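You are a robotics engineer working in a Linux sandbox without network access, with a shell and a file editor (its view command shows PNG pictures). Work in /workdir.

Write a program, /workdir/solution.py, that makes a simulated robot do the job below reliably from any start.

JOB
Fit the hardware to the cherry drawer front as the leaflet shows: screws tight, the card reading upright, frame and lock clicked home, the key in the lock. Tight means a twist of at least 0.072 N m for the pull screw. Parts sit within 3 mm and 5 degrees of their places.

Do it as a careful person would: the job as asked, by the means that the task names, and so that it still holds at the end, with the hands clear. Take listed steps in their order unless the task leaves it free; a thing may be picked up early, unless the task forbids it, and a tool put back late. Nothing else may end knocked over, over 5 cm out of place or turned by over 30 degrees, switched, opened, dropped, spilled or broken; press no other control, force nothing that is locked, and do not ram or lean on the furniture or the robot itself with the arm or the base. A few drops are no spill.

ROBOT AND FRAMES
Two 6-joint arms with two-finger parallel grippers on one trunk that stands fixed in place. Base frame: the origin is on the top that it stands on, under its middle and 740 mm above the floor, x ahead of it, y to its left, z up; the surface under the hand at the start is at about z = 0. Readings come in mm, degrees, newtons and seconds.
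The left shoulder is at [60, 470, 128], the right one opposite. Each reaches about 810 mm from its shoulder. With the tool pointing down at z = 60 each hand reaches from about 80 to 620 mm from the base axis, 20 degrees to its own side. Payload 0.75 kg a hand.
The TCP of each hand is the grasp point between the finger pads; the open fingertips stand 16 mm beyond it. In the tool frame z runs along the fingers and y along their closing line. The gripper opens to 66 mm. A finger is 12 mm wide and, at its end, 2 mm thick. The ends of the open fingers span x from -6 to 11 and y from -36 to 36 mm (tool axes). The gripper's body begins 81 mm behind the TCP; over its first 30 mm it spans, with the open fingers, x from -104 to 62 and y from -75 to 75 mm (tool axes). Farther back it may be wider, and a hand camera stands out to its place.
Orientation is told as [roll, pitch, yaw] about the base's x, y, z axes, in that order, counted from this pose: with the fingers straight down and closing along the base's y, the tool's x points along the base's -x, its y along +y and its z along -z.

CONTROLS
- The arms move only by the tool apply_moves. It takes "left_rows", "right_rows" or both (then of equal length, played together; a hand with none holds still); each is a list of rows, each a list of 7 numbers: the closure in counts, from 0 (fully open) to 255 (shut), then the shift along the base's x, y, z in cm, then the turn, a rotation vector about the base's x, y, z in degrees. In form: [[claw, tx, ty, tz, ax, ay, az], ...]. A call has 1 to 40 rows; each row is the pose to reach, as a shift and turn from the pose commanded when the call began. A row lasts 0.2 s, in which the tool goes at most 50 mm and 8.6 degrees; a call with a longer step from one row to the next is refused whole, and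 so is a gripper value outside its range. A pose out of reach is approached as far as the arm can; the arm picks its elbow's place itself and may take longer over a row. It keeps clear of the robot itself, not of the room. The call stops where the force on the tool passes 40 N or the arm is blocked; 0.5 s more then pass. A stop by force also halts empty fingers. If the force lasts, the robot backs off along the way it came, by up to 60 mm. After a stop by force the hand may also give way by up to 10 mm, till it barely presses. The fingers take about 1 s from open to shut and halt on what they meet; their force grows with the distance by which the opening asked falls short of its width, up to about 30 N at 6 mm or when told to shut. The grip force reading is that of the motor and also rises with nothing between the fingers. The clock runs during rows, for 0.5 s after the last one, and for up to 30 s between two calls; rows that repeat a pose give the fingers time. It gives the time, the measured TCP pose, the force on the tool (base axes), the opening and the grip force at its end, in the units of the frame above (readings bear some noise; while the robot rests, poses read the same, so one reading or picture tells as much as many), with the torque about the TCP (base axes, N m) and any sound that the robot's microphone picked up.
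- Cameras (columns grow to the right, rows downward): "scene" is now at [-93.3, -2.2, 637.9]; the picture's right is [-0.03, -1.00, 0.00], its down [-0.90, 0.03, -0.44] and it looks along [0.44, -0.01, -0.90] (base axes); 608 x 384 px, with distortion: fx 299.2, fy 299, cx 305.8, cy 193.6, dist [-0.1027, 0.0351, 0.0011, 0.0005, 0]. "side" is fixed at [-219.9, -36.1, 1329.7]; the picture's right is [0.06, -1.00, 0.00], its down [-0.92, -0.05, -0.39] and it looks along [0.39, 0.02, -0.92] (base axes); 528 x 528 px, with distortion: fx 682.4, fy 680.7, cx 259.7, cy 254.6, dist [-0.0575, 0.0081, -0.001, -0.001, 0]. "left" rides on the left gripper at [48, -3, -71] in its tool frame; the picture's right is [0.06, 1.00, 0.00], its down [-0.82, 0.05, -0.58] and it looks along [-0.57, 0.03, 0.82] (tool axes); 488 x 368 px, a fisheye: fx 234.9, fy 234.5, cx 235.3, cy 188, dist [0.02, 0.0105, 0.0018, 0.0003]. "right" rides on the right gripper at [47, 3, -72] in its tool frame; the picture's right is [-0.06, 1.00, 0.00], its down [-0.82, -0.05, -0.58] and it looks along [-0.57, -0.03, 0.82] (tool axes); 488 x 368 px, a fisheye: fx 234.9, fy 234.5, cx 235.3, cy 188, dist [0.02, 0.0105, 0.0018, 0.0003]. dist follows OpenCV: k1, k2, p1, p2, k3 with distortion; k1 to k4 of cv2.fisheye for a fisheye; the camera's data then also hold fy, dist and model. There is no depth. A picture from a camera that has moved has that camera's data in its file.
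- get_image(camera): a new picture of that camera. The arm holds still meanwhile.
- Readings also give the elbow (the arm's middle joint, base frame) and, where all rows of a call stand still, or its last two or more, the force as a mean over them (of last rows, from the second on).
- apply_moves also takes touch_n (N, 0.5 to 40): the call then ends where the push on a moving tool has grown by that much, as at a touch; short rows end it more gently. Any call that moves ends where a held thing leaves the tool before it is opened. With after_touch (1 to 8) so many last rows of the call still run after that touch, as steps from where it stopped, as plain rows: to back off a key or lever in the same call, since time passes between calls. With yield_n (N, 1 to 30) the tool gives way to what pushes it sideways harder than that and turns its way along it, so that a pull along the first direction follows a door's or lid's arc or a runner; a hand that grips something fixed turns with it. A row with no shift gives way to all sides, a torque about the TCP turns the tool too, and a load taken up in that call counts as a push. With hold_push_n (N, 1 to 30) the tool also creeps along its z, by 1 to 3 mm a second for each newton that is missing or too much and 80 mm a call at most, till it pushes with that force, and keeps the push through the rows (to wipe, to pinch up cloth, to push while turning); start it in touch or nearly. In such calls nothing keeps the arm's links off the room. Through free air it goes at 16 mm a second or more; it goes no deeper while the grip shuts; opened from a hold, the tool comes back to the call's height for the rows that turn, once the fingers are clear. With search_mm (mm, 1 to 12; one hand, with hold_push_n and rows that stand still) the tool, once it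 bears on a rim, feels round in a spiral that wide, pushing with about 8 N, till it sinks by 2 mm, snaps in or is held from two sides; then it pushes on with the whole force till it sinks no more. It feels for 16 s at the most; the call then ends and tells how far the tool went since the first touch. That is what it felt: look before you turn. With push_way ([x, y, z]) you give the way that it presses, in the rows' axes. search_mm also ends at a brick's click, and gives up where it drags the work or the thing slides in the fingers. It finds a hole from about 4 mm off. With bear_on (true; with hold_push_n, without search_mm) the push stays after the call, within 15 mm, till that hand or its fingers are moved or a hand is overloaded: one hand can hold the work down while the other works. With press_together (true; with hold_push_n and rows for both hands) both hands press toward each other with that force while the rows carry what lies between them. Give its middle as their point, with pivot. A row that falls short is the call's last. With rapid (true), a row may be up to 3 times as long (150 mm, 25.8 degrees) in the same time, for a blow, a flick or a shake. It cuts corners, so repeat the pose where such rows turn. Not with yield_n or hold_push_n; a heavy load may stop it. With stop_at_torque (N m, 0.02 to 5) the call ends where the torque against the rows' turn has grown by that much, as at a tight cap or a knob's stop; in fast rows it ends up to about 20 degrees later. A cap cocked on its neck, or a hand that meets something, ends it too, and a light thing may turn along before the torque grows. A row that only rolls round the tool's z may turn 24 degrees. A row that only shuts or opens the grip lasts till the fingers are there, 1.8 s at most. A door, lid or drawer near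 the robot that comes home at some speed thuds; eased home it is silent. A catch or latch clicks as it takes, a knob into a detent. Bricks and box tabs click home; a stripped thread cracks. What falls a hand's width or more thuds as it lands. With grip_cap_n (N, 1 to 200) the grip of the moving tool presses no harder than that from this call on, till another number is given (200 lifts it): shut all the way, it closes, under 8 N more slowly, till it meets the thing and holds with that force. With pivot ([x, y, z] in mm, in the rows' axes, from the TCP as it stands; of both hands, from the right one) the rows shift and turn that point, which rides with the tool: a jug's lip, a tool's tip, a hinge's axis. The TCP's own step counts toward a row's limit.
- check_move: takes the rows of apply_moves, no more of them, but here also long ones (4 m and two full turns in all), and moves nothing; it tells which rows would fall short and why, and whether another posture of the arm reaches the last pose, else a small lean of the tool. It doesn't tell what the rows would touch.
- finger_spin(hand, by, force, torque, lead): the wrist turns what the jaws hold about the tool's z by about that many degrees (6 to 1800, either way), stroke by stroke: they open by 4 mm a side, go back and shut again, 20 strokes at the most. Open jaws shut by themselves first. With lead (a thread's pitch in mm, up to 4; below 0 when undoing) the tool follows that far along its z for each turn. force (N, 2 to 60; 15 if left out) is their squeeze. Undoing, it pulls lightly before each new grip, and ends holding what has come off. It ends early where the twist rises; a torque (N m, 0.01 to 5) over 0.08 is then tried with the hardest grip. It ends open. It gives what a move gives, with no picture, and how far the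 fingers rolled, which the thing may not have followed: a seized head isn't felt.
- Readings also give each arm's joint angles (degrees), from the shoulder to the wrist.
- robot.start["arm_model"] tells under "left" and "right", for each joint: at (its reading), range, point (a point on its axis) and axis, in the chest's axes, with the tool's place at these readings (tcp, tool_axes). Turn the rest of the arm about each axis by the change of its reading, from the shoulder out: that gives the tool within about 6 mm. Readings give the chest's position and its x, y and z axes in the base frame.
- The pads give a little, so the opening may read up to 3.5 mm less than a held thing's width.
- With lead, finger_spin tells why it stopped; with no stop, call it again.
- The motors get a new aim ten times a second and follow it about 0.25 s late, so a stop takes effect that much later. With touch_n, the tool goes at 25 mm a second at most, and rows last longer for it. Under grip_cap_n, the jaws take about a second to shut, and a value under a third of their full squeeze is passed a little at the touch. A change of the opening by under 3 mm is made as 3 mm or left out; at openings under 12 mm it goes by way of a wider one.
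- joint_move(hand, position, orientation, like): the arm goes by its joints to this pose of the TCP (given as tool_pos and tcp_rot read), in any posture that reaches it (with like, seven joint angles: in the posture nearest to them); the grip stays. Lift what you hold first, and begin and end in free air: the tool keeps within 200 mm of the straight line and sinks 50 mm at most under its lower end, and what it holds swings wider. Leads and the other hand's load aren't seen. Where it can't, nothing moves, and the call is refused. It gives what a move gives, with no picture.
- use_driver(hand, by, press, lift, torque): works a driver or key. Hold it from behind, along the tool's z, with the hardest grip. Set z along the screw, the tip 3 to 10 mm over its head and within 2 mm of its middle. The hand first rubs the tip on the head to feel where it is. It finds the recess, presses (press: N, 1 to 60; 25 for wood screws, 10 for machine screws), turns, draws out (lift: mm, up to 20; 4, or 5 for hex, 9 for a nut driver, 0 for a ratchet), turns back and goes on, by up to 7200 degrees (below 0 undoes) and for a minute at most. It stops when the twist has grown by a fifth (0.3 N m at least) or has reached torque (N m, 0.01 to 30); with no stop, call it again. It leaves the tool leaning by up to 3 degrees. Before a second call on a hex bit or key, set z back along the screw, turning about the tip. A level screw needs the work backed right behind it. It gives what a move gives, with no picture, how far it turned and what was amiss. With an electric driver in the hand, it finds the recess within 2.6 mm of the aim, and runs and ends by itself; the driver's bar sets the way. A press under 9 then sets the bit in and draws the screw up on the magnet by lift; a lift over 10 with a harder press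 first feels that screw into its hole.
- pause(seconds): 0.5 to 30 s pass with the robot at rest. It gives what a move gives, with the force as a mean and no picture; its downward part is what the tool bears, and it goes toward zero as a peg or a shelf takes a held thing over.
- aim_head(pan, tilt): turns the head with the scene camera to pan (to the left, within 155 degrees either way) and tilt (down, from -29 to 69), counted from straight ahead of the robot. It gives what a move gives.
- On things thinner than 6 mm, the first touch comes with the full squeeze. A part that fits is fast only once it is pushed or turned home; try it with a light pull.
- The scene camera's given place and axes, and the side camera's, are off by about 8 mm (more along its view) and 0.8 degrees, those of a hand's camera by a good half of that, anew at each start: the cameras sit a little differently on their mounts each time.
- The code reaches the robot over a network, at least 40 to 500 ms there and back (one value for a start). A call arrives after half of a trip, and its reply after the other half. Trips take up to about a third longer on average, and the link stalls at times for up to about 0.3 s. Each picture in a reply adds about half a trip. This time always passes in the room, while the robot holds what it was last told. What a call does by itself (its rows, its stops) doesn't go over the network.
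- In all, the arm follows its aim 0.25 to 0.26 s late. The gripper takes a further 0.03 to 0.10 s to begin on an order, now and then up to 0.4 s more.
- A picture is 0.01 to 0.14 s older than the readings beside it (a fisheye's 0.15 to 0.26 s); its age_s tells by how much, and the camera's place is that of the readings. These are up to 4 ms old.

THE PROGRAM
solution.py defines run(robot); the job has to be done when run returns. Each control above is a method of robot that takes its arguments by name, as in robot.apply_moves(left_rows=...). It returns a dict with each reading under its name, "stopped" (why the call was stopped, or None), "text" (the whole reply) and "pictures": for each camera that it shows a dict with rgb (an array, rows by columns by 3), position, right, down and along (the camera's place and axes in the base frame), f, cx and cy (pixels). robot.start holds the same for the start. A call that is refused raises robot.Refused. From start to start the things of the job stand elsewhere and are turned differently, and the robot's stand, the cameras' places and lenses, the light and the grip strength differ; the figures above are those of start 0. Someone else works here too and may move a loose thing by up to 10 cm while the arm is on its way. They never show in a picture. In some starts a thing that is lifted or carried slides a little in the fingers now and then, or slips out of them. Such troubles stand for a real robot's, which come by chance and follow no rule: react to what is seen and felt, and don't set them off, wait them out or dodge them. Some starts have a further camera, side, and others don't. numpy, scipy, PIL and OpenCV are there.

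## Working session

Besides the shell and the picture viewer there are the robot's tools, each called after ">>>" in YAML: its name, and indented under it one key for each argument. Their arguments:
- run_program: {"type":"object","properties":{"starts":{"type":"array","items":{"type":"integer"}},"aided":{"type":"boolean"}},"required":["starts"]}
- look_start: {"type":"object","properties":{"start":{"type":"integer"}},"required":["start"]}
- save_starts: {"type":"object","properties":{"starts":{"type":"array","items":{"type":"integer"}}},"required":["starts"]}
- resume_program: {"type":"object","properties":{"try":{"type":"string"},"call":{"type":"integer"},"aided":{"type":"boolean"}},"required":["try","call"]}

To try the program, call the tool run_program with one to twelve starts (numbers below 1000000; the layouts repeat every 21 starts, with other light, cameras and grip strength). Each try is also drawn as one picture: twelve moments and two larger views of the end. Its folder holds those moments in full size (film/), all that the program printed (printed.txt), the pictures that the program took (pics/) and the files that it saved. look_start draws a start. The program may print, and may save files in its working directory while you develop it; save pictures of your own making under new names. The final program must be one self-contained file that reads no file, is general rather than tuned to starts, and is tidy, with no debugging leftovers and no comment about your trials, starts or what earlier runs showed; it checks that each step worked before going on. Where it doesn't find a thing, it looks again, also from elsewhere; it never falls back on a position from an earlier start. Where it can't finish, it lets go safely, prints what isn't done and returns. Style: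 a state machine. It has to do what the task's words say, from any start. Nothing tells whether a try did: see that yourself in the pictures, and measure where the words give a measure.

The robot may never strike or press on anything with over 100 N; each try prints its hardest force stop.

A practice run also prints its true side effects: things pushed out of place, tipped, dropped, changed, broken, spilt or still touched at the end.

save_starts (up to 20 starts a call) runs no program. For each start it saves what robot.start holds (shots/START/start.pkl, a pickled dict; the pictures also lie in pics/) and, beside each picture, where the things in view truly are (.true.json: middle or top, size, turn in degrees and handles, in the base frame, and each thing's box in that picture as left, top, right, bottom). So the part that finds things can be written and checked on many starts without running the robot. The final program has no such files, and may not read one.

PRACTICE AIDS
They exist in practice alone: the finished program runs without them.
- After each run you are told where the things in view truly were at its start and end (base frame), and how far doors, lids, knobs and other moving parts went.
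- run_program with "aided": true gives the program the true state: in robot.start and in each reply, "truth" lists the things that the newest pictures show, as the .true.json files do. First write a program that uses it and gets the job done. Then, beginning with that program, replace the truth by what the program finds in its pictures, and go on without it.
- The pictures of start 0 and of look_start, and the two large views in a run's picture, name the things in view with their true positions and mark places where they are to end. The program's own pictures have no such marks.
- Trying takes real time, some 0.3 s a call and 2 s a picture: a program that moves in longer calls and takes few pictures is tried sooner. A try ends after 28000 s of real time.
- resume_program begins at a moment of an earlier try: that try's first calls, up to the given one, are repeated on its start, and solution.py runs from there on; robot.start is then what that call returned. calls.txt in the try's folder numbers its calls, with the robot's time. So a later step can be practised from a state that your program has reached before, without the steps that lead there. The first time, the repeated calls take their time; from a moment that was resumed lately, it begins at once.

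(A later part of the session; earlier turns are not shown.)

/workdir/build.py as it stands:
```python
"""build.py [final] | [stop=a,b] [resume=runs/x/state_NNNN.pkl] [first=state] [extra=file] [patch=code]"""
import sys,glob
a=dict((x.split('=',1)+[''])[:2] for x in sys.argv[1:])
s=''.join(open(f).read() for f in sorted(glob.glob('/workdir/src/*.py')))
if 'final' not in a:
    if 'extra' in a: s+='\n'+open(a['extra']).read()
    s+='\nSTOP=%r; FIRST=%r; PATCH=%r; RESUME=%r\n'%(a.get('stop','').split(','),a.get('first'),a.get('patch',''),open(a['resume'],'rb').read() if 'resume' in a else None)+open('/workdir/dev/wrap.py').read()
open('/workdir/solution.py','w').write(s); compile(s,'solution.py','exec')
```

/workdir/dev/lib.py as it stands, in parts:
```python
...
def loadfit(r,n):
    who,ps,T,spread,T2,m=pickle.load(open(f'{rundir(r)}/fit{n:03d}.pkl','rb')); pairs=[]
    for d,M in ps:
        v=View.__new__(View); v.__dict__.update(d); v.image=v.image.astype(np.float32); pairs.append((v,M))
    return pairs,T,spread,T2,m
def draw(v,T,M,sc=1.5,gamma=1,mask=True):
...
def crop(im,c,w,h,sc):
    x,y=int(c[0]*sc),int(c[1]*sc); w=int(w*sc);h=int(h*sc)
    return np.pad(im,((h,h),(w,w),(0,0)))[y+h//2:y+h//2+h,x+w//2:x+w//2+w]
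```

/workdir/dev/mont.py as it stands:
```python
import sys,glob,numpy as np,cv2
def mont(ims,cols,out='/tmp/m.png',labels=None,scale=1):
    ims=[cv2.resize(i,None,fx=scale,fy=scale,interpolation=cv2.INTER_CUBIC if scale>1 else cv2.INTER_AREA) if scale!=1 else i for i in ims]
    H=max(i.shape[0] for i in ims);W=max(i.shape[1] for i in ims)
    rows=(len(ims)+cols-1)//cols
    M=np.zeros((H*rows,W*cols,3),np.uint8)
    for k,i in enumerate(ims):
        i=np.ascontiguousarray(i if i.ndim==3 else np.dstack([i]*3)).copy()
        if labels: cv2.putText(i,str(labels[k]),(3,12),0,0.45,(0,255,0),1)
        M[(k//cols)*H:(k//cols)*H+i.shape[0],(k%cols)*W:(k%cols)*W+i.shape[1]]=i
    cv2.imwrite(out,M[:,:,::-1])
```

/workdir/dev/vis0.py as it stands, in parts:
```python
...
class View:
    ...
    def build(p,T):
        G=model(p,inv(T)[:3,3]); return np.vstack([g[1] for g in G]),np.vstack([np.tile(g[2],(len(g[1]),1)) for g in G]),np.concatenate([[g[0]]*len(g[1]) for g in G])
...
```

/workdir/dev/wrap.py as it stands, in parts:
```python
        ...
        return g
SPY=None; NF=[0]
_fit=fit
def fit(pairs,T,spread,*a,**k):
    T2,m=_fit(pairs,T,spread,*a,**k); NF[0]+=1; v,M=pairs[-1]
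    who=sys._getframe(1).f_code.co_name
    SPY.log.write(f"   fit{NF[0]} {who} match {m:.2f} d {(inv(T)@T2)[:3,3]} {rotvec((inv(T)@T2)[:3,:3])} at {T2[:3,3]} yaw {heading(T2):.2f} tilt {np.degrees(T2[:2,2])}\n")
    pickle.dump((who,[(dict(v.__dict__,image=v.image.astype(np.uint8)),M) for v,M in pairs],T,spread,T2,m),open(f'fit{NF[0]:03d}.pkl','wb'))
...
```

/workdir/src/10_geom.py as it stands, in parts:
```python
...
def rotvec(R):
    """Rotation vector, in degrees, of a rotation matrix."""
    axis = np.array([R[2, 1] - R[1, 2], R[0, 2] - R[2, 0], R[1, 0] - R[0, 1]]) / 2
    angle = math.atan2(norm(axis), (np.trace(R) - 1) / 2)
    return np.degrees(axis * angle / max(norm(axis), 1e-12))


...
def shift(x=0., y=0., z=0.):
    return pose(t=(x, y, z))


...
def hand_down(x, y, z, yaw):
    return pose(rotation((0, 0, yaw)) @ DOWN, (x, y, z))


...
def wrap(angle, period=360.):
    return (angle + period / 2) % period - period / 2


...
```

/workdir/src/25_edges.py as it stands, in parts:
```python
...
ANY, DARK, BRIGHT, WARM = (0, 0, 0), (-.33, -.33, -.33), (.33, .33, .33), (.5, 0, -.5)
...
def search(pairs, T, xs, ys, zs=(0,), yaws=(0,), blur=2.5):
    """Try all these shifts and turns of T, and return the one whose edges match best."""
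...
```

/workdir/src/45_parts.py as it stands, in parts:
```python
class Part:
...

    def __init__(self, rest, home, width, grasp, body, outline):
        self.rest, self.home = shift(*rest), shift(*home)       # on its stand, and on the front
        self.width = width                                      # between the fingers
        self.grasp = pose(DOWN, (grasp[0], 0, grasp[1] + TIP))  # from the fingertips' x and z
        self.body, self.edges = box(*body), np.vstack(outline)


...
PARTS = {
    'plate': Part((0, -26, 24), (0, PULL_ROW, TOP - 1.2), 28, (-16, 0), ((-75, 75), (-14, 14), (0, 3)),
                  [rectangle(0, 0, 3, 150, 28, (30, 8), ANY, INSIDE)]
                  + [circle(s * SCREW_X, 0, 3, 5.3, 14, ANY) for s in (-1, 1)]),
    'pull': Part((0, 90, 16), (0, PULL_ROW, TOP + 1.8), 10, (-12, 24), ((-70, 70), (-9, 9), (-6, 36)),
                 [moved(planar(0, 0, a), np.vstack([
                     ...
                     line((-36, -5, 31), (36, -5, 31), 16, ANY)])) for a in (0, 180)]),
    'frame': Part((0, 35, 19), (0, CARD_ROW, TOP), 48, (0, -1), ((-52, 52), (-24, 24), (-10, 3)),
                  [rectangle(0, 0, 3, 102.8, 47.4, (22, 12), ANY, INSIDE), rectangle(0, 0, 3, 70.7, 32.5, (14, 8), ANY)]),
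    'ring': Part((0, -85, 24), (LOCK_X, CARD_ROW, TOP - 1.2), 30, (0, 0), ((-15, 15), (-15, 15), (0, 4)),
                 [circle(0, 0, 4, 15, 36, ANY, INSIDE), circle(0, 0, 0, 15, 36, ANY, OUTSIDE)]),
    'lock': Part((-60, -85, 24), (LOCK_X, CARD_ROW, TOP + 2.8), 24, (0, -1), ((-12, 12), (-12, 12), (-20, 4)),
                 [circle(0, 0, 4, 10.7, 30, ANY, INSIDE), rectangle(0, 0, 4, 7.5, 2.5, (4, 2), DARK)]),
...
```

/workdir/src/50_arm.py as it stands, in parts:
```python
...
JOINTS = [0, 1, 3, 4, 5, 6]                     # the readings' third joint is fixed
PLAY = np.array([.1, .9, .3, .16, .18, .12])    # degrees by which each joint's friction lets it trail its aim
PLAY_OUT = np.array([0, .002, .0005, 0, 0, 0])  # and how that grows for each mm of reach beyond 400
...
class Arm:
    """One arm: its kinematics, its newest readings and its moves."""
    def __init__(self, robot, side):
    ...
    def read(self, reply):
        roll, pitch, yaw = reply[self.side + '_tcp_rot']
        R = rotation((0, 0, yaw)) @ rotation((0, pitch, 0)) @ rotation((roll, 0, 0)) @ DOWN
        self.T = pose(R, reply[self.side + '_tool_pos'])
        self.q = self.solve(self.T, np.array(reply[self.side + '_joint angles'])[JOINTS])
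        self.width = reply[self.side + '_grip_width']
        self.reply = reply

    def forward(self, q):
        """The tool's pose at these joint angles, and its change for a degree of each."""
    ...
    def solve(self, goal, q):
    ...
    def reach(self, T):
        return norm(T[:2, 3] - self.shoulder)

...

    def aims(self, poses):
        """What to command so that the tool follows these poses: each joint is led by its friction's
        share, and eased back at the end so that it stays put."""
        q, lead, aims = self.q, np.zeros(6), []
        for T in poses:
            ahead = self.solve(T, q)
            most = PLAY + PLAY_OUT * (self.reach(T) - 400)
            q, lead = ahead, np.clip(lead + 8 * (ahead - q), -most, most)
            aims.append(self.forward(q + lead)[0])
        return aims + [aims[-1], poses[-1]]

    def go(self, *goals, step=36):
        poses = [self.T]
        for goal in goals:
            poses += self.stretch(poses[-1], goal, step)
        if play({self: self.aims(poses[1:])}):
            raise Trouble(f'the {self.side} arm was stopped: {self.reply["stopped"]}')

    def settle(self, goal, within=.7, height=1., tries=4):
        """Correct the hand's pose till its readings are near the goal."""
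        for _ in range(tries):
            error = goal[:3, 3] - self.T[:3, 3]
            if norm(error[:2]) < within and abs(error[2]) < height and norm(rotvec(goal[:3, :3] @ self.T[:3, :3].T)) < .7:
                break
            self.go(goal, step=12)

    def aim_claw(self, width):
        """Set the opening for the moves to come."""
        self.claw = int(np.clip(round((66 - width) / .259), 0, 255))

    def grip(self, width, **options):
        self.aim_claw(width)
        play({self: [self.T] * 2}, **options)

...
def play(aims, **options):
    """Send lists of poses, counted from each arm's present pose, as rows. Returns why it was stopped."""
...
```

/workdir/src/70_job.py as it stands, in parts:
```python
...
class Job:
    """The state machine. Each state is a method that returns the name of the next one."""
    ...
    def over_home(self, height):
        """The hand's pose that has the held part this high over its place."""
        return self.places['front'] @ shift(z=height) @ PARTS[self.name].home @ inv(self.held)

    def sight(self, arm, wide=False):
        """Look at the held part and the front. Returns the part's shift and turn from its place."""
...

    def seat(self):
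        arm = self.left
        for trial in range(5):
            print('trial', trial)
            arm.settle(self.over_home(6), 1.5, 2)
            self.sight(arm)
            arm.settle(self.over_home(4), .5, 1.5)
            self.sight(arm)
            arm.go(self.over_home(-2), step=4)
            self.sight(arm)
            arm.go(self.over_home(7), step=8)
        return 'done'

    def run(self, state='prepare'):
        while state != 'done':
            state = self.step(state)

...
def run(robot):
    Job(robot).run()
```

>>> resume_program:
  try: "014_start0"
  call: 25

```text
start 0: the program ran to its end; ended at 151 s after 71 calls; force stops 0; side effects: hw plate is still touched; picture: runs/017_start0/film.png
truly, at the start (base frame, mm): cherry drawer front middle [232.0, -15.0, 10.0], turned -83.0 degrees; pull backplate middle [387.0, 289.0, 26.0], turned -88.0 degrees; drawer pull middle [503.0, 293.0, 31.0], turned -88.0 degrees; label card middle [183.0, -358.0, 31.0], turned -52.0 degrees; lock ring middle [328.0, 288.0, 26.0], turned -88.0 degrees; drawer key middle [331.0, 228.0, 25.0], turned -88.0 degrees; pull screw middle [234.0, -257.0, 32.0], turned -78.0 degrees; pull screw middle [273.0, -249.0, 32.0], turned -78.0 degrees; card frame middle [448.0, 291.0, 16.0], turned -88.0 degrees; drawer lock middle [326.0, 348.0, 16.0], turned -88.0 degrees; hardware board middle [413.0, 290.0, 14.0], turned -88.0 degrees; electric cross screwdriver middle [382.0, -285.0, 159.0], turned -99.0 degrees; way bar (green end pushed in: it drives in; red: o middle [377.0, -284.0, 108.0], slid to 5.0 (shut -5.0, open 5.0); electric cross screwdriver shaft middle [383.0, -285.0, 55.0], turned to -0.0 degrees (shut 0.0, open 360.0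); screw block middle [253.0, -253.0, 15.0], turned -78.0 degrees; cross screwdriver middle [370.0, -367.0, 101.0], turned -99.0 degrees
truly, at the end (base frame, mm): cherry drawer front middle [253.0, 3.0, 10.0], turned -5.0 degrees; pull backplate middle [251.0, -33.0, 28.0], turned -5.0 degrees; drawer pull middle [503.0, 293.0, 31.0], turned -88.0 degrees; label card middle [183.0, -358.0, 31.0], turned -52.0 degrees; lock ring middle [328.0, 288.0, 26.0], turned -88.0 degrees; drawer key middle [331.0, 228.0, 25.0], turned -88.0 degrees; pull screw middle [234.0, -257.0, 32.0], turned -78.0 degrees; pull screw middle [273.0, -249.0, 32.0], turned -78.0 degrees; card frame middle [448.0, 291.0, 16.0], turned -88.0 degrees; drawer lock middle [326.0, 348.0, 16.0], turned -88.0 degrees; screw block middle [253.0, -253.0, 15.0], turned -78.0 degrees; cross screwdriver middle [370.0, -367.0, 101.0], turned -99.0 degrees; electric cross screwdriver middle [382.0, -285.0, 159.0], turned -99.0 degrees; way bar (green end pushed in: it drives in; red: o middle [377.0, -284.0, 108.0], slid to 5.0 (shut -5.0, open 5.0); card rest middle [183.0, -358.0, 15.0], turned -52.0 degrees; tool block middle [376.0, -327.0, 35.0], turned -99.0 degrees
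truly, parts that move: way bar (green end pushed in: it drives in; red: o slides from -5 (shut) to 5 (open) mm: 5 at the start, 5 to 5 on the way, 5 at the end; electric cross screwdriver shaft turns from 0 (shut) to 360 (open) degrees: -0 at the start, -0 to -0 on the way, -0 at the end
grasp [-15.39   0.22  15.6 ] [ 0.04 -0.09 -0.34]
held [-17.31   0.15  16.19] [ 0.74 -0.75 -0.27] 0.88
held [-17.46   0.    16.25] [ 0.98 -0.78 -0.18] 0.89
   off [ 2.48 -5.26 83.51] [ 2.64  0.64 -3.37]
held [-17.5    0.07  16.22] [ 0.95 -0.64 -0.23] 0.92
   off [-0.69  2.83 25.42] [0.53 0.04 0.33]
trial 0
held [-17.48   0.08  16.2 ] [ 1.06 -0.68 -0.21] 0.94
   off [-0.55  0.5   7.12] [-0.01 -0.1   0.31]
held [-17.47   0.09  16.21] [ 1.05 -0.66 -0.21] 0.93
   off [0.25 0.79 4.74] [ 0.31 -0.16  0.01]
held [-17.44   0.09  16.17] [ 0.99 -0.62 -0.19] 0.94
   off [ 0.07 -0.49  1.08] [-0.2  -0.04  0.02]
trial 1
held [-17.49   0.07  16.16] [ 0.91 -0.6  -0.19] 0.93
   off [ 0.6  -1.24  5.55] [ 0.08 -0.14 -0.02]
held [-17.46   0.1   16.11] [ 0.89 -0.57 -0.2 ] 0.94
   off [-0.44 -1.18  4.05] [-0.17 -0.05 -0.21]
held [-17.43   0.11  16.27] [ 0.89 -0.7  -0.22] 0.94
   off [0.07 0.4  0.98] [-0.   -0.17  0.11]
trial 2
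held [-17.47   0.09  16.25] [ 0.81 -0.66 -0.19] 0.93
   off [-1.33  0.87  6.43] [ 0.49  0.27 -0.25]
held [-17.42   0.07  16.17] [ 0.76 -0.59 -0.18] 0.95
   off [ 0.61 -0.38  4.55] [-0.07 -0.13 -0.27]
held [-17.49   0.05  16.11] [ 0.62 -0.49 -0.21] 0.91
   off [0.06 0.84 1.57] [0.16 0.01 0.16]
trial 3
held [-17.49   0.07  16.18] [ 0.61 -0.55 -0.2 ] 0.94
   off [-0.3  -0.47  5.64] [ 0.08  0.05 -0.19]
held [-17.48   0.06  16.22] [ 0.55 -0.58 -0.19] 0.93
   off [-0.15 -0.4   4.11] [-0.02 -0.05 -0.2 ]
held [-17.47   0.03  15.97] [ 0.73 -0.5  -0.2 ] 0.94
   off [-0.58  0.91  1.14] [-0.36  0.31  0.15]
trial 4
held [-17.47   0.06  16.09] [ 0.88 -0.58 -0.19] 0.94
   off [-0.35 -1.56  7.89] [-0.57  0.15 -0.38]
held [-17.48   0.05  16.18] [ 0.88 -0.61 -0.18] 0.94
   off [ 0.25 -0.38  3.51] [ 0.09 -0.09 -0.15]
held [-17.48   0.05  16.2 ] [ 0.9  -0.64 -0.19] 0.93
   off [-0.53  0.61  0.97] [-0.11  0.15  0.11]
```

```bash
cd /workdir && grep -n "fit" runs/017_start0/log.txt | head -8 | cut -c1-200; python3 - <<'E'
import sys; sys.path.insert(0,'dev')
from lib import *
ims=[]
for n in (4,5,12):
    pairs,T,sp,T2,m=loadfit(17,n); v,M=pairs[-1]
    im=draw(v,T2,M,5,mask=False)
    ims+= [crop(im,(234,50),90,90,5)]
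for n in (4,5,12):
    pairs,T,sp,T2,m=loadfit(17,n); v,M=pairs[-1]
    im=draw(v,T2,M,7.5,mask=False)
    ims+= [crop(im,(222,250),60,50,7.5)]
mont(ims,3)
E
```

```text
6:   fit1 locate match 0.98 d [ 0.    0.81 -0.63] [0.78 1.12 1.14] at [415.87 291.97  -0.63] yaw -85.87 tilt [-0.71 -1.16]
9:   fit2 locate match 0.94 d [-0.04 -0.1   0.67] [ 0.12 -0.32 -0.41] at [414.36 290.38  -0.01] yaw -86.28 tilt [-0.85 -0.85]
13:   fit3 locate match 0.94 d [ 0.75 -0.57  0.23] [-0.05 -0.08 -0.04] at [413.84 289.59   0.2 ] yaw -86.31 tilt [-0.81 -0.77]
14:   fit4 take match 0.97 d [ 0.07  0.02 -0.09] [ 0.   -0.03 -0.06] at [387.58 287.53  23.71] yaw -86.37 tilt [-0.82 -0.74]
23:   fit5 feel match 0.88 d [ 1.62 -0.19 -0.45] [-0.9  -0.84 -0.17] at [386.98 287.26  71.52] yaw -86.52 tilt [0.18 0.03]
27:   fit6 feel match 0.89 d [ 0.15 -0.15 -0.07] [-0.24 -0.03 -0.09] at [256.37 -37.16 103.56] yaw -5.94 tilt [-0.44 -2.89]
28:   fit7 locate match 1.00 d [ 0.63 -1.02  2.39] [ 0.26 -0.86  1.41] at [257.22   2.55   2.39] yaw -2.59 tilt [-0.88 -0.21]
31:   fit8 feel match 0.92 d [0.04 0.07 0.04] [0.03 0.14 0.05] at [253.84 -28.71  45.32] yaw -2.53 tilt [-0.79 -0.78]
```

View /tmp/m.png

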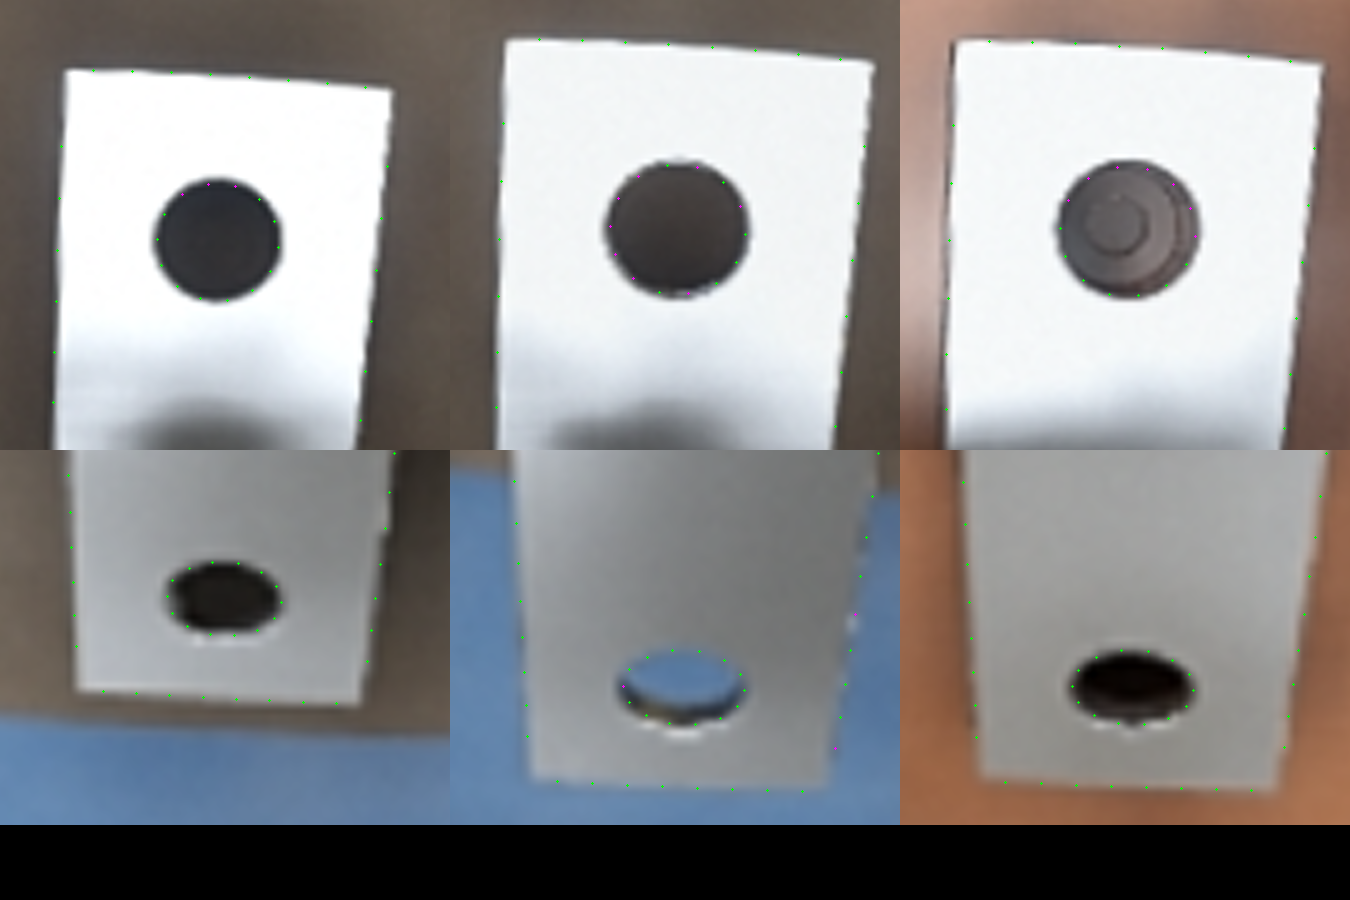

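```bash
cd /workdir && sed -n '/=== seat/,$p' runs/017_start0/log.txt | grep -v "fit\|get_image" | awk '{print $1,$6,$7,$8,$9,$10,$11}' | tr -d '[],' | column -c 200
```

```text
bash: column: command not found
```

```bash
cd /workdir && sed -n '/=== seat/,$p' runs/017_start0/log.txt | grep -v "fit" | awk '{print $1,$6,$7,$8,$9,$10,$11}' | tr -d '[],' | paste - - - 
```

```text
=== t=95.4     	47 237.4 -30.5 45.3 0.9 -0.2 -3.2	48 236.3 -30.7 43.0 1.3 -0.2 -2.7
49      	50 236.8 -31.9 40.4 1.1 0.1 -3.2	51 237.5 -30.6 40.2 1.5 -0.3 -3.2
52 235.8 -32.8 40.7 0.9 0.1 -3.0	53 237.2 -30.6 40.6 1.6 -0.3 -3.0	54      
55 236.9 -32.1 36.9 1.0 -0.2 -3.0	56      	57 237.3 -32.2 41.4 1.2 -0.3 -3.0
58      	59 236.2 -30.3 36.8 1.4 0.0 -3.0	60 236.1 -30.6 39.3 1.4 0.1 -3.3
61 235.7 -30.1 37.0 1.4 -0.1 -2.8	62 236.3 -32.3 39.9 1.0 -0.2 -3.2	63      
64 236.8 -30.8 37.0 1.2 -0.2 -2.9	65      	66 237.0 -32.7 42.0 0.9 0.1 -2.9
67 236.8 -28.4 39.9 1.8 0.2 -3.2	68 237.2 -32.9 42.4 0.8 -0.2 -3.2	69 235.8 -30.3 42.5 1.6 0.1 -3.3
70      	71 236.5 -32.1 40.1 0.9 -0.2 -2.9	72 236.2 -30.2 38.5 1.2 0.0 -2.9
73 236.9 -31.5 40.2 0.9 -0.1 -3.2	74 237.3 -31.6 40.5 1.0 -0.3 -3.3	75      
76 236.8 -30.0 37.4 1.1 -0.2 -2.9	77      	78 236.6 -31.4 41.6 1.0 -0.2 -3.2
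79      	80 237.2 -31.2 40.7 1.0 -0.4 -2.8	81 235.8 -31.1 38.1 0.8 -0.1 -3.2
82 236.5 -31.2 40.0 0.8 -0.3 -3.2	83      	84 236.5 -30.1 37.3 0.6 0.1 -2.9
85      	86 236.8 -32.0 45.2 1.0 -0.7 -2.9	87 236.4 -32.2 43.7 0.6 0.0 -3.4
88      	89 236.7 -30.3 37.6 1.5 -0.2 -2.9	90 236.4 -31.5 37.7 1.2 -0.1 -2.8
91 236.3 -30.3 37.0 1.4 0.0 -3.2	92 237.1 -31.4 39.6 1.2 -0.2 -3.2	93      
94 236.4 -30.5 37.0 1.1 0.0 -2.9	95      	96 238.0 -32.6 43.7 1.0 -0.3 -3.2
real      		
```

```bash
cd /workdir && cat > /tmp/x.py <<'E'
def probe(j):
    a=j.left; r=j.robot; out=open('out.txt','w')
    a.go(hand_down(236,-30,90,0))
    for nm,opt in(('plain',{}),('yield',dict(yield_n=30)),('touch',dict(touch_n=40)),('rapid',dict(rapid=True)),('torque',dict(stop_at_torque=5))):
      for sg in(1,-1):
        d=np.array([-.33,.94,0])*sg; P=[]
        r.apply_moves(left_rows=[[0,*(d*.5).tolist(),0,0,0],[0,*(d*1.2).tolist(),0,0,0]])
        for k in range(9):
            try: o=r.apply_moves(left_rows=[[0,*(d*.1).tolist(),0,0,0]],**opt)
            except r.Refused as e: out.write(str(e)+'\n'); break
            P.append([np.dot(o['left_tool_pos'],d),o['left_tool_pos'][2],o['left_tcp_rot'][0]])
        if P:
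            P=np.array(P); out.write(f'{nm} {sg} step {np.diff(P[:,0]).round(1)} z {np.diff(P[:,1]).round(1)} roll {P[:,2]}\n')
    out.close()
    return 'done'
Job.probe=probe
E
python3 build.py resume=runs/014_start0/state_0025.pkl first=probe extra=/tmp/x.py
```

```text
(no output)
```

>>> resume_program:
  try: "014_start0"
  call: 25

```text
start 0: the program ran to its end; ended at 151 s after 103 calls; force stops 0; side effects: none; picture: runs/018_start0/film.png
truly, at the start (base frame, mm): cherry drawer front middle [232.0, -15.0, 10.0], turned -83.0 degrees; pull backplate middle [387.0, 289.0, 26.0], turned -88.0 degrees; drawer pull middle [503.0, 293.0, 31.0], turned -88.0 degrees; label card middle [183.0, -358.0, 31.0], turned -52.0 degrees; lock ring middle [328.0, 288.0, 26.0], turned -88.0 degrees; drawer key middle [331.0, 228.0, 25.0], turned -88.0 degrees; pull screw middle [234.0, -257.0, 32.0], turned -78.0 degrees; pull screw middle [273.0, -249.0, 32.0], turned -78.0 degrees; card frame middle [448.0, 291.0, 16.0], turned -88.0 degrees; drawer lock middle [326.0, 348.0, 16.0], turned -88.0 degrees; hardware board middle [413.0, 290.0, 14.0], turned -88.0 degrees; electric cross screwdriver middle [382.0, -285.0, 159.0], turned -99.0 degrees; way bar (green end pushed in: it drives in; red: o middle [377.0, -284.0, 108.0], slid to 5.0 (shut -5.0, open 5.0); electric cross screwdriver shaft middle [383.0, -285.0, 55.0], turned to -0.0 degrees (shut 0.0, open 360.0); screw block middle [253.0, -253.0, 15.0], turned -78.0 degrees; cross screwdriver middle [370.0, -367.0, 101.0], turned -99.0 degrees
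truly, at the end (base frame, mm): cherry drawer front middle [253.0, 3.0, 10.0], turned -5.0 degrees; pull backplate middle [387.0, 289.0, 26.0], turned -88.0 degrees; drawer pull middle [503.0, 293.0, 31.0], turned -88.0 degrees; label card middle [183.0, -358.0, 31.0], turned -52.0 degrees; lock ring middle [328.0, 288.0, 26.0], turned -88.0 degrees; drawer key middle [331.0, 228.0, 25.0], turned -88.0 degrees; pull screw middle [234.0, -257.0, 32.0], turned -78.0 degrees; pull screw middle [273.0, -249.0, 32.0], turned -78.0 degrees; card frame middle [448.0, 291.0, 16.0], turned -88.0 degrees; drawer lock middle [326.0, 348.0, 16.0], turned -88.0 degrees; screw block middle [253.0, -253.0, 15.0], turned -78.0 degrees; cross screwdriver middle [370.0, -367.0, 101.0], turned -99.0 degrees; electric cross screwdriver middle [382.0, -285.0, 159.0], turned -99.0 degrees; way bar (green end pushed in: it drives in; red: o middle [377.0, -284.0, 108.0], slid to 5.0 (shut -5.0, open 5.0); electric cross screwdriver shaft middle [383.0, -285.0, 55.0], turned to -0.0 degrees (shut 0.0, open 360.0); card rest middle [183.0, -358.0, 15.0], turned -52.0 degrees
truly, parts that move: way bar (green end pushed in: it drives in; red: o slides from -5 (shut) to 5 (open) mm: 5 at the start, 5 to 5 on the way, 5 at the end; electric cross screwdriver shaft turns from 0 (shut) to 360 (open) degrees: -0 at the start, -0 to -0 on the way, -0 at the end
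```

```bash
cd /workdir && cat runs/018_start0/out.txt
```

```text
plain 1 step [0.7 0.9 0.7 1.1 0.6 0.9 0.4 1.1] z [-0.3 -0.2 -0.1  0.8 -0.1  0.1  0.6 -0.6] roll [1.  1.  1.  1.  1.  1.  0.9 0.9 0.9]
plain -1 step [0.1 1.8 0.5 1.  1.1 0.6 1.  1.3] z [ 0.1 -0.1 -0.2  0.  -0.3 -0.4  0.8  0.5] roll [-1.1 -1.1 -1.1 -1.1 -1.1 -1.1 -1.1 -1.1 -1.1]
yield 1 step [0.8 1.  1.3 0.8 1.1 1.1 0.7 0.8] z [ 0.3 -0.4 -0.1  1.  -0.1  0.3 -0.4  0.2] roll [1.  1.  1.  1.  0.9 0.9 0.9 0.9 0.9]
yield -1 step [0.5 1.7 0.5 0.6 1.4 0.3 1.4 0.3] z [-0.2 -0.2  0.3  0.4 -0.3  0.1  0.1 -0.5] roll [-1.2 -1.1 -1.1 -1.1 -1.1 -1.1 -1.  -1.1 -1.1]
touch 1 step [0.3 0.1 1.1 1.3 1.2 0.1 0.9 1.1] z [-0.3 -0.2  0.6  0.9 -0.1  0.1  0.2 -0.4] roll [1.  1.  1.  0.9 0.9 0.9 0.9 0.9 0.9]
touch -1 step [0.6 0.4 0.3 2.1 0.2 0.2 1.4 1. ] z [-0.6  0.3 -0.9  0.   0.4 -0.6  0.5  0.5] roll [-1.1 -1.1 -1.1 -1.1 -1.1 -1.1 -1.  -1.1 -1.1]
rapid 1 step [ 0.3  1.1  1.2  1.1  0.2  1.2 -0.1  0.9] z [-0.2  0.8 -0.2  0.   0.   0.5  0.  -0.4] roll [1.  1.  1.  1.  0.9 0.9 0.9 0.8 0.9]
rapid -1 step [0.2 1.9 0.7 0.6 1.7 0.4 1.7 0.4] z [-0.1  0.  -0.4 -0.2 -0.4  0.5  0.6 -0.4] roll [-1.2 -1.2 -1.1 -1.1 -1.1 -1.1 -1.1 -1.1 -1.1]
torque 1 step [-0.   1.3  1.   1.4  0.2  0.8  1.   0.9] z [-0.2  0.5 -0.3 -0.2 -0.1  0.4 -0.5  0.3] roll [1.  1.  1.  0.9 0.9 0.9 0.9 0.9 0.9]
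torque -1 step [0.8 1.4 0.4 1.4 0.4 1.9 0.2 1.6] z [-0.7 -0.5  0.3  0.1  0.2 -0.7  0.1  0.3] roll [-1.2 -1.2 -1.1 -1.1 -1.1 -1.1 -1.1 -1.1 -1.1]
```

```bash
cd /workdir && cat > /tmp/x.py <<'E'
def probe(j):
    a=j.left; r=j.robot; out=open('out.txt','w')
    a.go(hand_down(236,-30,90,0))
    def send(A,B): 
        o=r.apply_moves(left_rows=[[0,*((B[:3,3]-A[:3,3])/10).tolist(),*rotvec(B[:3,:3]@A[:3,:3].T).tolist()]]); a.read(o)
    J=a.forward(a.q)[1]
    for nm,dq in(('spin',[0,0,0,0,0,.15]),('wrist',[0,0,0,0,.15,0]),('elbow',[0,0,.15,0,0,0]),('waist',[.06,0,0,0,0,0]),('roll',[0,0,0,.15,0,0]),('pitch',np.linalg.solve(J,[0,0,0,.14,.05,0])),('z',np.linalg.solve(J,[0,0,-1,0,0,0]))):
        dq=np.array(dq,float); q=a.q.copy(); A=a.forward(q)[0]
        send(A,a.forward(q+dq*14)[0]); Q=[a.q.copy()]; q=a.q.copy()
        for k in range(12):
            send(a.forward(q)[0],a.forward(q+dq)[0]); q=q+dq; Q.append(a.q.copy())
        Q=np.array(Q)-Q[0]; out.write(f'{nm} {dq}\n')
        for i in range(6):
            if abs(Q[:,i]).max()>.08: out.write(f'   {i} {Q[:,i]}\n')
        send(a.forward(q)[0],a.forward(q-dq*26)[0])
    out.close()
    return 'done'
Job.probe=probe
E
python3 build.py resume=runs/014_start0/state_0025.pkl first=probe extra=/tmp/x.py
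```

```text
(no output)
```

>>> resume_program:
  try: "014_start0"
  call: 25

```text
start 0: the program ran to its end; ended at 148 s after 101 calls; force stops 0; side effects: none; picture: runs/019_start0/film.png
truly, at the start (base frame, mm): cherry drawer front middle [232.0, -15.0, 10.0], turned -83.0 degrees; pull backplate middle [387.0, 289.0, 26.0], turned -88.0 degrees; drawer pull middle [503.0, 293.0, 31.0], turned -88.0 degrees; label card middle [183.0, -358.0, 31.0], turned -52.0 degrees; lock ring middle [328.0, 288.0, 26.0], turned -88.0 degrees; drawer key middle [331.0, 228.0, 25.0], turned -88.0 degrees; pull screw middle [234.0, -257.0, 32.0], turned -78.0 degrees; pull screw middle [273.0, -249.0, 32.0], turned -78.0 degrees; card frame middle [448.0, 291.0, 16.0], turned -88.0 degrees; drawer lock middle [326.0, 348.0, 16.0], turned -88.0 degrees; hardware board middle [413.0, 290.0, 14.0], turned -88.0 degrees; electric cross screwdriver middle [382.0, -285.0, 159.0], turned -99.0 degrees; way bar (green end pushed in: it drives in; red: o middle [377.0, -284.0, 108.0], slid to 5.0 (shut -5.0, open 5.0); electric cross screwdriver shaft middle [383.0, -285.0, 55.0], turned to -0.0 degrees (shut 0.0, open 360.0); screw block middle [253.0, -253.0, 15.0], turned -78.0 degrees; cross screwdriver middle [370.0, -367.0, 101.0], turned -99.0 degrees
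truly, at the end (base frame, mm): cherry drawer front middle [253.0, 3.0, 10.0], turned -5.0 degrees; pull backplate middle [387.0, 289.0, 26.0], turned -88.0 degrees; drawer pull middle [503.0, 293.0, 31.0], turned -88.0 degrees; label card middle [183.0, -358.0, 31.0], turned -52.0 degrees; lock ring middle [328.0, 288.0, 26.0], turned -88.0 degrees; drawer key middle [331.0, 228.0, 25.0], turned -88.0 degrees; pull screw middle [234.0, -257.0, 32.0], turned -78.0 degrees; pull screw middle [273.0, -249.0, 32.0], turned -78.0 degrees; card frame middle [448.0, 291.0, 16.0], turned -88.0 degrees; drawer lock middle [326.0, 348.0, 16.0], turned -88.0 degrees; screw block middle [253.0, -253.0, 15.0], turned -78.0 degrees; cross screwdriver middle [370.0, -367.0, 101.0], turned -99.0 degrees; electric cross screwdriver middle [382.0, -285.0, 159.0], turned -99.0 degrees; way bar (green end pushed in: it drives in; red: o middle [377.0, -284.0, 108.0], slid to 5.0 (shut -5.0, open 5.0); electric cross screwdriver shaft middle [383.0, -285.0, 55.0], turned to -0.0 degrees (shut 0.0, open 360.0); card rest middle [183.0, -358.0, 15.0], turned -52.0 degrees
truly, parts that move: way bar (green end pushed in: it drives in; red: o slides from -5 (shut) to 5 (open) mm: 5 at the start, 5 to 5 on the way, 5 at the end; electric cross screwdriver shaft turns from 0 (shut) to 360 (open) degrees: -0 at the start, -0 to -0 on the way, -0 at the end
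```

```bash
cd /workdir && cat runs/019_start0/out.txt
```

```text
spin [0.   0.   0.   0.   0.   0.15]
   2 [ 0.   -0.03 -0.08  0.04 -0.01 -0.1  -0.19 -0.26 -0.16 -0.12 -0.25 -0.2  -0.2 ]
   4 [ 0.    0.02  0.06 -0.08 -0.06 -0.    0.02  0.06 -0.08 -0.1  -0.06 -0.09 -0.09]
   5 [ 0.   -0.01  0.19  0.37  0.46  0.66  1.01  1.01  1.19  1.18  1.48  1.67  1.77]
wrist [0.   0.   0.   0.   0.15 0.  ]
   1 [ 0.    0.03  0.01  0.09  0.02  0.02  0.03  0.03  0.   -0.01 -0.01 -0.01  0.03]
   2 [ 0.   -0.07 -0.08 -0.24  0.05  0.05  0.07  0.06  0.09  0.08  0.08  0.07 -0.33]
   4 [0.   0.14 0.61 0.78 0.65 0.65 1.16 1.18 1.17 1.6  1.6  1.62 2.29]
elbow [0.   0.   0.15 0.   0.   0.  ]
   1 [ 0.    0.05  0.06  0.07  0.04  0.02  0.13  0.1   0.05  0.02 -0.03 -0.   -0.02]
   2 [0.   0.14 0.46 0.58 0.64 1.06 0.96 1.02 1.48 2.01 2.48 2.43 2.48]
   3 [0.   0.09 0.06 0.03 0.03 0.02 0.05 0.05 0.01 0.07 0.01 0.07 0.07]
   4 [ 0.    0.17 -0.08 -0.12 -0.14 -0.23 -0.01 -0.05 -0.05 -0.42 -0.65 -0.5  -0.53]
   5 [ 0.   -0.04  0.08  0.1   0.1   0.08  0.05  0.06  0.06  0.05  0.05  0.01  0.01]
waist [0.06 0.   0.   0.   0.   0.  ]
   0 [0.   0.06 0.06 0.06 0.12 0.18 0.24 0.33 0.38 0.42 0.48 0.53 0.59]
   2 [ 0.   -0.07 -0.   -0.04 -0.01 -0.   -0.02 -0.05 -0.06  0.03  0.03 -0.08 -0.1 ]
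   5 [ 0.   -0.04 -0.04 -0.04  0.02 -0.02 -0.16 -0.17 -0.12 -0.18 -0.12 -0.17 -0.11]
roll [0.   0.   0.   0.15 0.   0.  ]
   1 [ 0.    0.04  0.06 -0.02  0.01  0.09  0.06  0.08  0.01  0.03  0.06  0.06  0.06]
   2 [ 0.   -0.1  -0.15 -0.05 -0.12 -0.31 -0.24 -0.3  -0.2  -0.24 -0.3  -0.3  -0.3 ]
   3 [0.   0.41 0.41 0.83 0.83 1.05 1.18 1.18 1.5  1.5  1.82 1.82 2.13]
   4 [0.   0.1  0.13 0.14 0.18 0.26 0.17 0.21 0.19 0.2  0.23 0.23 0.24]
   5 [ 0.   -0.05 -0.04 -0.06 -0.06 -0.04 -0.09 -0.09 -0.13 -0.12 -0.02 -0.02 -0.03]
pitch [-0.    0.13 -0.23  0.    0.25  0.  ]
   1 [0.   0.18 0.2  0.23 0.61 0.64 0.71 0.88 1.29 1.36 1.36 1.64 1.68]
   2 [ 0.   -0.27 -0.32 -0.41 -1.23 -1.29 -1.45 -1.59 -2.4  -2.51 -2.51 -2.93 -3.02]
   3 [ 0.   -0.03 -0.03  0.03  0.08  0.08 -0.08 -0.11 -0.08  0.01  0.01 -0.03  0.06]
   4 [0.   0.19 0.21 0.4  1.29 1.32 1.56 1.63 2.25 2.32 2.32 2.87 2.96]
z [ 0.    0.03  0.13  0.   -0.17 -0.  ]
   1 [ 0.    0.03  0.   -0.04 -0.09 -0.11 -0.11 -0.16 -0.22 -0.16 -0.2  -0.23 -0.26]
   2 [ 0.   -0.02  0.04  0.37  0.59  0.97  1.06  1.3   1.48  1.5   1.79  2.25  2.3 ]
   4 [ 0.   -0.01 -0.16 -0.42 -0.63 -0.96 -1.04 -1.36 -1.58 -1.56 -1.81 -2.11 -2.26]
```

```bash
cd /workdir
python3 - <<'E'
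p='src/50_arm.py'; s=open(p).read()
s=s.replace("""            most = PLAY + PLAY_OUT * (self.reach(T) - 400)
            q, lead = ahead, np.clip(lead + 8 * (ahead - q), -most, most)
""","""            q, lead = ahead, np.clip(lead + 8 * (ahead - q), -self.slack(T), self.slack(T))
""")
s=s.replace("""    def aims(self, poses):""","""    def slack(self, T):
        return PLAY + PLAY_OUT * (self.reach(T) - 400)

    def aims(self, poses):""")
a=s.index("    def settle("); b=s.index("    def aim_claw")
s=s[:a]+'''    def nudge(self, point):
        """Move the TCP by a few mm with waist, elbow and wrist alone. The rows hold no turn, since turns
        come in coarse steps; the shoulder's play takes up the difference."""
        J, used = self.forward(self.q)[1], [0, 2, 4]
        change = np.linalg.solve(J[:3, used], point - self.T[:3, 3])
        lead = np.clip(8 * change, -self.slack(self.T)[used], self.slack(self.T)[used])
        way = inv(inv(J)[used, :3])
        count = int(norm(point - self.T[:3, 3]) / 3) + 1
        steps = [lead + change * (i + 1) / count for i in range(count)]
        self.send([shift(*way @ step) @ self.T for step in steps + [steps[-1], change]])

    def settle(self, goal, within=.7, height=1., tries=5):
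        """Correct the hand's pose till its readings are near the goal."""
        for _ in range(tries):
            error = goal[:3, 3] - self.T[:3, 3]
            if norm(error) > 8 or norm(rotvec(goal[:3, :3] @ self.T[:3, :3].T)) > .9:
                self.go(goal, step=12)
            elif norm(error[:2]) > within or abs(error[2]) > height:
                self.nudge(goal[:3, 3])
            else:
                break

'''+s[b:]
s=s.replace("""        if play({self: self.aims(poses[1:])}):
            raise""","""        self.send(self.aims(poses[1:]))

    def send(self, aims):
        if play({self: aims}):
            raise""")
open(p,'w').write(s)
p='src/45_parts.py'; s=open(p).read()
s=s.replace("3, 5.3, 14, ANY","3, 5.6, 14, ANY")
open(p,'w').write(s)
E
cat > /tmp/x.py <<'E'
def seat(j):
    a=j.left; out=open('out.txt','w'); rng=np.random.default_rng(0)
    for trial in range(8):
        G=shift(*rng.normal(0,1,2),0)@j.over_home(12)
        a.go(shift(z=15)@G); a.go(G,step=12); L=[]
        e=lambda G:'%5.1f%5.1f%5.1f'%tuple(a.T[:3,3]-G[:3,3])
        L.append(e(G)+' r'+str(rotvec(a.T[:3,:3]@G[:3,:3].T).round(1)))
        for k in range(3): a.nudge(G[:3,3]); L.append(e(G))
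        G=shift(z=-5)@G; a.nudge(G[:3,3]); L.append('down '+e(G)); a.nudge(G[:3,3]); L.append(e(G)+' r'+str(rotvec(a.T[:3,:3]@G[:3,:3].T).round(1)))
        out.write(' |'.join(L)+'\n')
    out.close()
    return 'done'
Job.seat=seat
E
ls runs/017_start0/state*; python3 build.py resume=runs/017_start0/state_0046.pkl extra=/tmp/x.py
```

```text
runs/017_start0/state_0027.pkl
runs/017_start0/state_0042.pkl
runs/017_start0/state_0046.pkl
```

>>> resume_program:
  try: "017_start0"
  call: 46

```text
start 0: the program ran to its end; ended at 172 s after 58 calls; force stops 0; side effects: hw plate is still touched; picture: runs/020_start0/film.png
truly, at the start (base frame, mm): cherry drawer front middle [232.0, -15.0, 10.0], turned -83.0 degrees; pull backplate middle [387.0, 289.0, 26.0], turned -88.0 degrees; drawer pull middle [503.0, 293.0, 31.0], turned -88.0 degrees; label card middle [183.0, -358.0, 31.0], turned -52.0 degrees; lock ring middle [328.0, 288.0, 26.0], turned -88.0 degrees; drawer key middle [331.0, 228.0, 25.0], turned -88.0 degrees; pull screw middle [234.0, -257.0, 32.0], turned -78.0 degrees; pull screw middle [273.0, -249.0, 32.0], turned -78.0 degrees; card frame middle [448.0, 291.0, 16.0], turned -88.0 degrees; drawer lock middle [326.0, 348.0, 16.0], turned -88.0 degrees; hardware board middle [413.0, 290.0, 14.0], turned -88.0 degrees; electric cross screwdriver middle [382.0, -285.0, 159.0], turned -99.0 degrees; way bar (green end pushed in: it drives in; red: o middle [377.0, -284.0, 108.0], slid to 5.0 (shut -5.0, open 5.0); electric cross screwdriver shaft middle [383.0, -285.0, 55.0], turned to -0.0 degrees (shut 0.0, open 360.0); screw block middle [253.0, -253.0, 15.0], turned -78.0 degrees; cross screwdriver middle [370.0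, -367.0, 101.0], turned -99.0 degrees
truly, at the end (base frame, mm): cherry drawer front middle [253.0, 3.0, 10.0], turned -5.0 degrees; pull backplate middle [249.0, -32.0, 27.0], turned -5.0 degrees; drawer pull middle [503.0, 293.0, 31.0], turned -88.0 degrees; label card middle [183.0, -358.0, 31.0], turned -52.0 degrees; lock ring middle [328.0, 288.0, 26.0], turned -88.0 degrees; drawer key middle [331.0, 228.0, 25.0], turned -88.0 degrees; pull screw middle [234.0, -257.0, 32.0], turned -78.0 degrees; pull screw middle [273.0, -249.0, 32.0], turned -78.0 degrees; card frame middle [448.0, 291.0, 16.0], turned -88.0 degrees; drawer lock middle [326.0, 348.0, 16.0], turned -88.0 degrees; screw block middle [253.0, -253.0, 15.0], turned -78.0 degrees; cross screwdriver middle [370.0, -367.0, 101.0], turned -99.0 degrees; electric cross screwdriver middle [382.0, -285.0, 159.0], turned -99.0 degrees; way bar (green end pushed in: it drives in; red: o middle [377.0, -284.0, 108.0], slid to 5.0 (shut -5.0, open 5.0); card rest middle [183.0, -358.0, 15.0], turned -52.0 degrees; tool block middle [376.0, -327.0, 35.0], turned -99.0 degrees
truly, parts that move: way bar (green end pushed in: it drives in; red: o slides from -5 (shut) to 5 (open) mm: 5 at the start, 5 to 5 on the way, 5 at the end; electric cross screwdriver shaft turns from 0 (shut) to 360 (open) degrees: -0 at the start, -0 to -0 on the way, -0 at the end
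```

```bash
cd /workdir && cat runs/020_start0/out.txt
```

```text
 -0.3 -0.2  4.3 r[-0.3 -0.1 -0. ] |  0.9  0.2 -1.7 |  0.9  0.2 -0.1 | -0.2  0.0  0.1 |down  -0.3  0.3 -0.3 | -0.2 -0.2 -0.3 r[-0.9 -0.2 -0.1]
 -0.4  1.8 -3.8 r[ 0.7  0.5 -0.2] | -0.5 -0.1 -1.6 | -0.1 -0.5  1.0 |  0.0  0.3  0.0 |down  -0.1 -0.4  0.6 | -0.1 -0.3  0.5 r[-0.   0.4 -0.2]
 -1.0  0.5  0.0 r[0.1 0.1 0.2] |  0.2  0.3  0.0 |  0.3  0.0  0.2 |  0.3 -0.2  0.3 |down  -0.2  0.3 -1.1 | -0.1  0.2 -0.9 r[-0.5 -0.   0.1]
  1.4  1.6 -0.8 r[-0.   0.2  0.2] | -1.3  0.1 -0.5 | -0.9 -0.9  0.5 | -0.5  0.8 -1.0 |down   1.1  0.4 -0.1 | -0.5 -0.1 -0.1 r[-0.6 -0.1  0.2]
 -0.2  1.3 -3.3 r[ 0.5  0.2 -0.4] | -0.3  0.4 -1.6 | -0.3  0.6 -1.5 | -0.0 -0.1  0.3 |down  -0.1 -0.3  1.3 | -0.2  0.2 -0.7 r[-0.   0.1 -0.4]
 -0.8  0.3 -1.8 r[ 0.2  0.2 -0. ] | -0.7  0.2 -1.6 | -0.0 -0.8  1.6 | -0.0 -0.6  1.3 |down   1.0  1.4 -1.1 | -0.4  0.7 -0.8 r[-0.2  0.1 -0.3]
 -0.2 -1.3  3.5 r[-0.3 -0.1 -0. ] | -0.3  0.2  0.1 | -0.2 -0.0  0.1 | -0.0 -0.3 -0.8 |down  -0.4  0.4  0.0 | -0.1 -0.1 -0.1 r[-0.5 -0.2 -0. ]
 -0.4  1.0  0.1 r[0.2 0.  0.1] |  0.4  0.6  0.2 |  0.5  0.1  0.3 | -0.3 -0.6  0.1 |down   0.2 -0.3  0.0 |  0.0  0.2 -0.1 r[-0.4 -0.1  0.1]
```

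```bash
cd /workdir && python3 - <<'E'
p='src/50_arm.py'; s=open(p).read()
s=s.replace("PLAY = np.array([.1, .9, .3, .16, .18, .12]) ","PLAY = np.array([.07, .9, .3, .16, .18, .12])")
open(p,'w').write(s)
p='src/45_parts.py'; s=open(p).read()
s=s.replace("def __init__(self, rest, home, width, grasp, body, outline):","def __init__(self, rest, home, entry, width, grasp, body, outline):")
s=s.replace("""        self.width = width  ""","""        self.entry = entry                                      # how far it goes into the front
        self.width = width  """)
s=s.replace("TOP - 1.2), 28,","TOP - 1.2), 1.2, 28,").replace("TOP + 1.8), 10,","TOP + 1.8), 6, 10,").replace("TOP), 48,","TOP), 10, 48,").replace("TOP - 1.2), 30,","TOP - 1.2), 1.2, 30,").replace("TOP + 2.8), 24,","TOP + 2.8), 20, 24,")
open(p,'w').write(s)
p='src/70_job.py'; s=open(p).read()
a=s.index("    def seat(self):"); b=s.index("    def run(self, state")
s=s[:a]+'''    def align(self, arm, height, within=.4):
        """Bring the held part this high over its place, looking after every correction."""
        for _ in range(8):
            arm.settle(self.over_home(height), .7 * within, .8, 3)
            off = self.sight(arm)
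            if abs(off[:2]).max() < within and abs(off[2] - height) < 1.2 and abs(off[5]) < .45:
                return
            if abs(off[5]) > .35:
                arm.go(self.over_home(height + 3), step=12)

    def seat(self):
        arm, part = self.left, PARTS[self.name]
        arm.go(self.over_home(part.entry + 6), step=12)
        self.sight(arm)
        self.align(arm, part.entry + 1)
        if part.entry > 2:
            for height in np.r_[np.arange(part.entry - 3, 0, -4), -2]:
                arm.nudge(self.over_home(height)[:3, 3])
                self.sight(arm)
        arm.grip(part.width + 8)
        self.sight(arm)
        T = arm.T @ self.held
        arm.go(shift(z=35) @ arm.T)
        self.held = inv(arm.T) @ T
        self.sight(arm)
        self.fitted.append(self.name)
        self.name = list(PARTS)[len(self.fitted)]
        return 'take' if len(self.fitted) < 2 else 'done'

'''+s[b:]
open(p,'w').write(s)
p='dev/wrap.py'; s=open(p).read()
s=s.replace("SPY=None; NF=[0]","""SPY=None; NF=[0]
_print=print
def print(*a):
    t=' '.join(str(x) for x in a); SPY.log.write('> '+t+'\\n'); SPY.log.flush()
    if t[:1].isupper(): _print(t)""")
open(p,'w').write(s)
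E
cat > dev/lg.py <<'E'
"""lg.py run [start=N] [from=call] [to=call] [all=1] : compact log"""
import sys,glob,re
a=dict(x.split('=') for x in sys.argv[2:]); d=glob.glob(f"/workdir/runs/{int(sys.argv[1]):03d}_start{a.get('start','*')}")[0]; n=0
for l in open(d+'/log.txt'):
    m=re.match(r'(\d+) ',l)
    if m: n=int(m[1])
    if not int(a.get('from',0))<=n<=int(a.get('to',1e9)): continue
    l=l.rstrip()
    if 'get_image' in l: continue
    if l.startswith('   fit'):
        w=l.split()
        if a.get('all')=='2': print(l)
        else: print('  ',w[0],w[1],w[3],end='')
        continue
    if m and 'all' not in a and not re.search(r"g[\d.]+ +\S",l) and 'apply_moves []' in l: continue
    if l.startswith('> held') and 'all' not in a: continue
    print(re.sub(r' +',' ',l.replace('apply_moves','mv').replace(', ',' '))[:int(a.get('w',330))])
E
python3 build.py resume=runs/017_start0/state_0046.pkl
```

```text
(no output)
```

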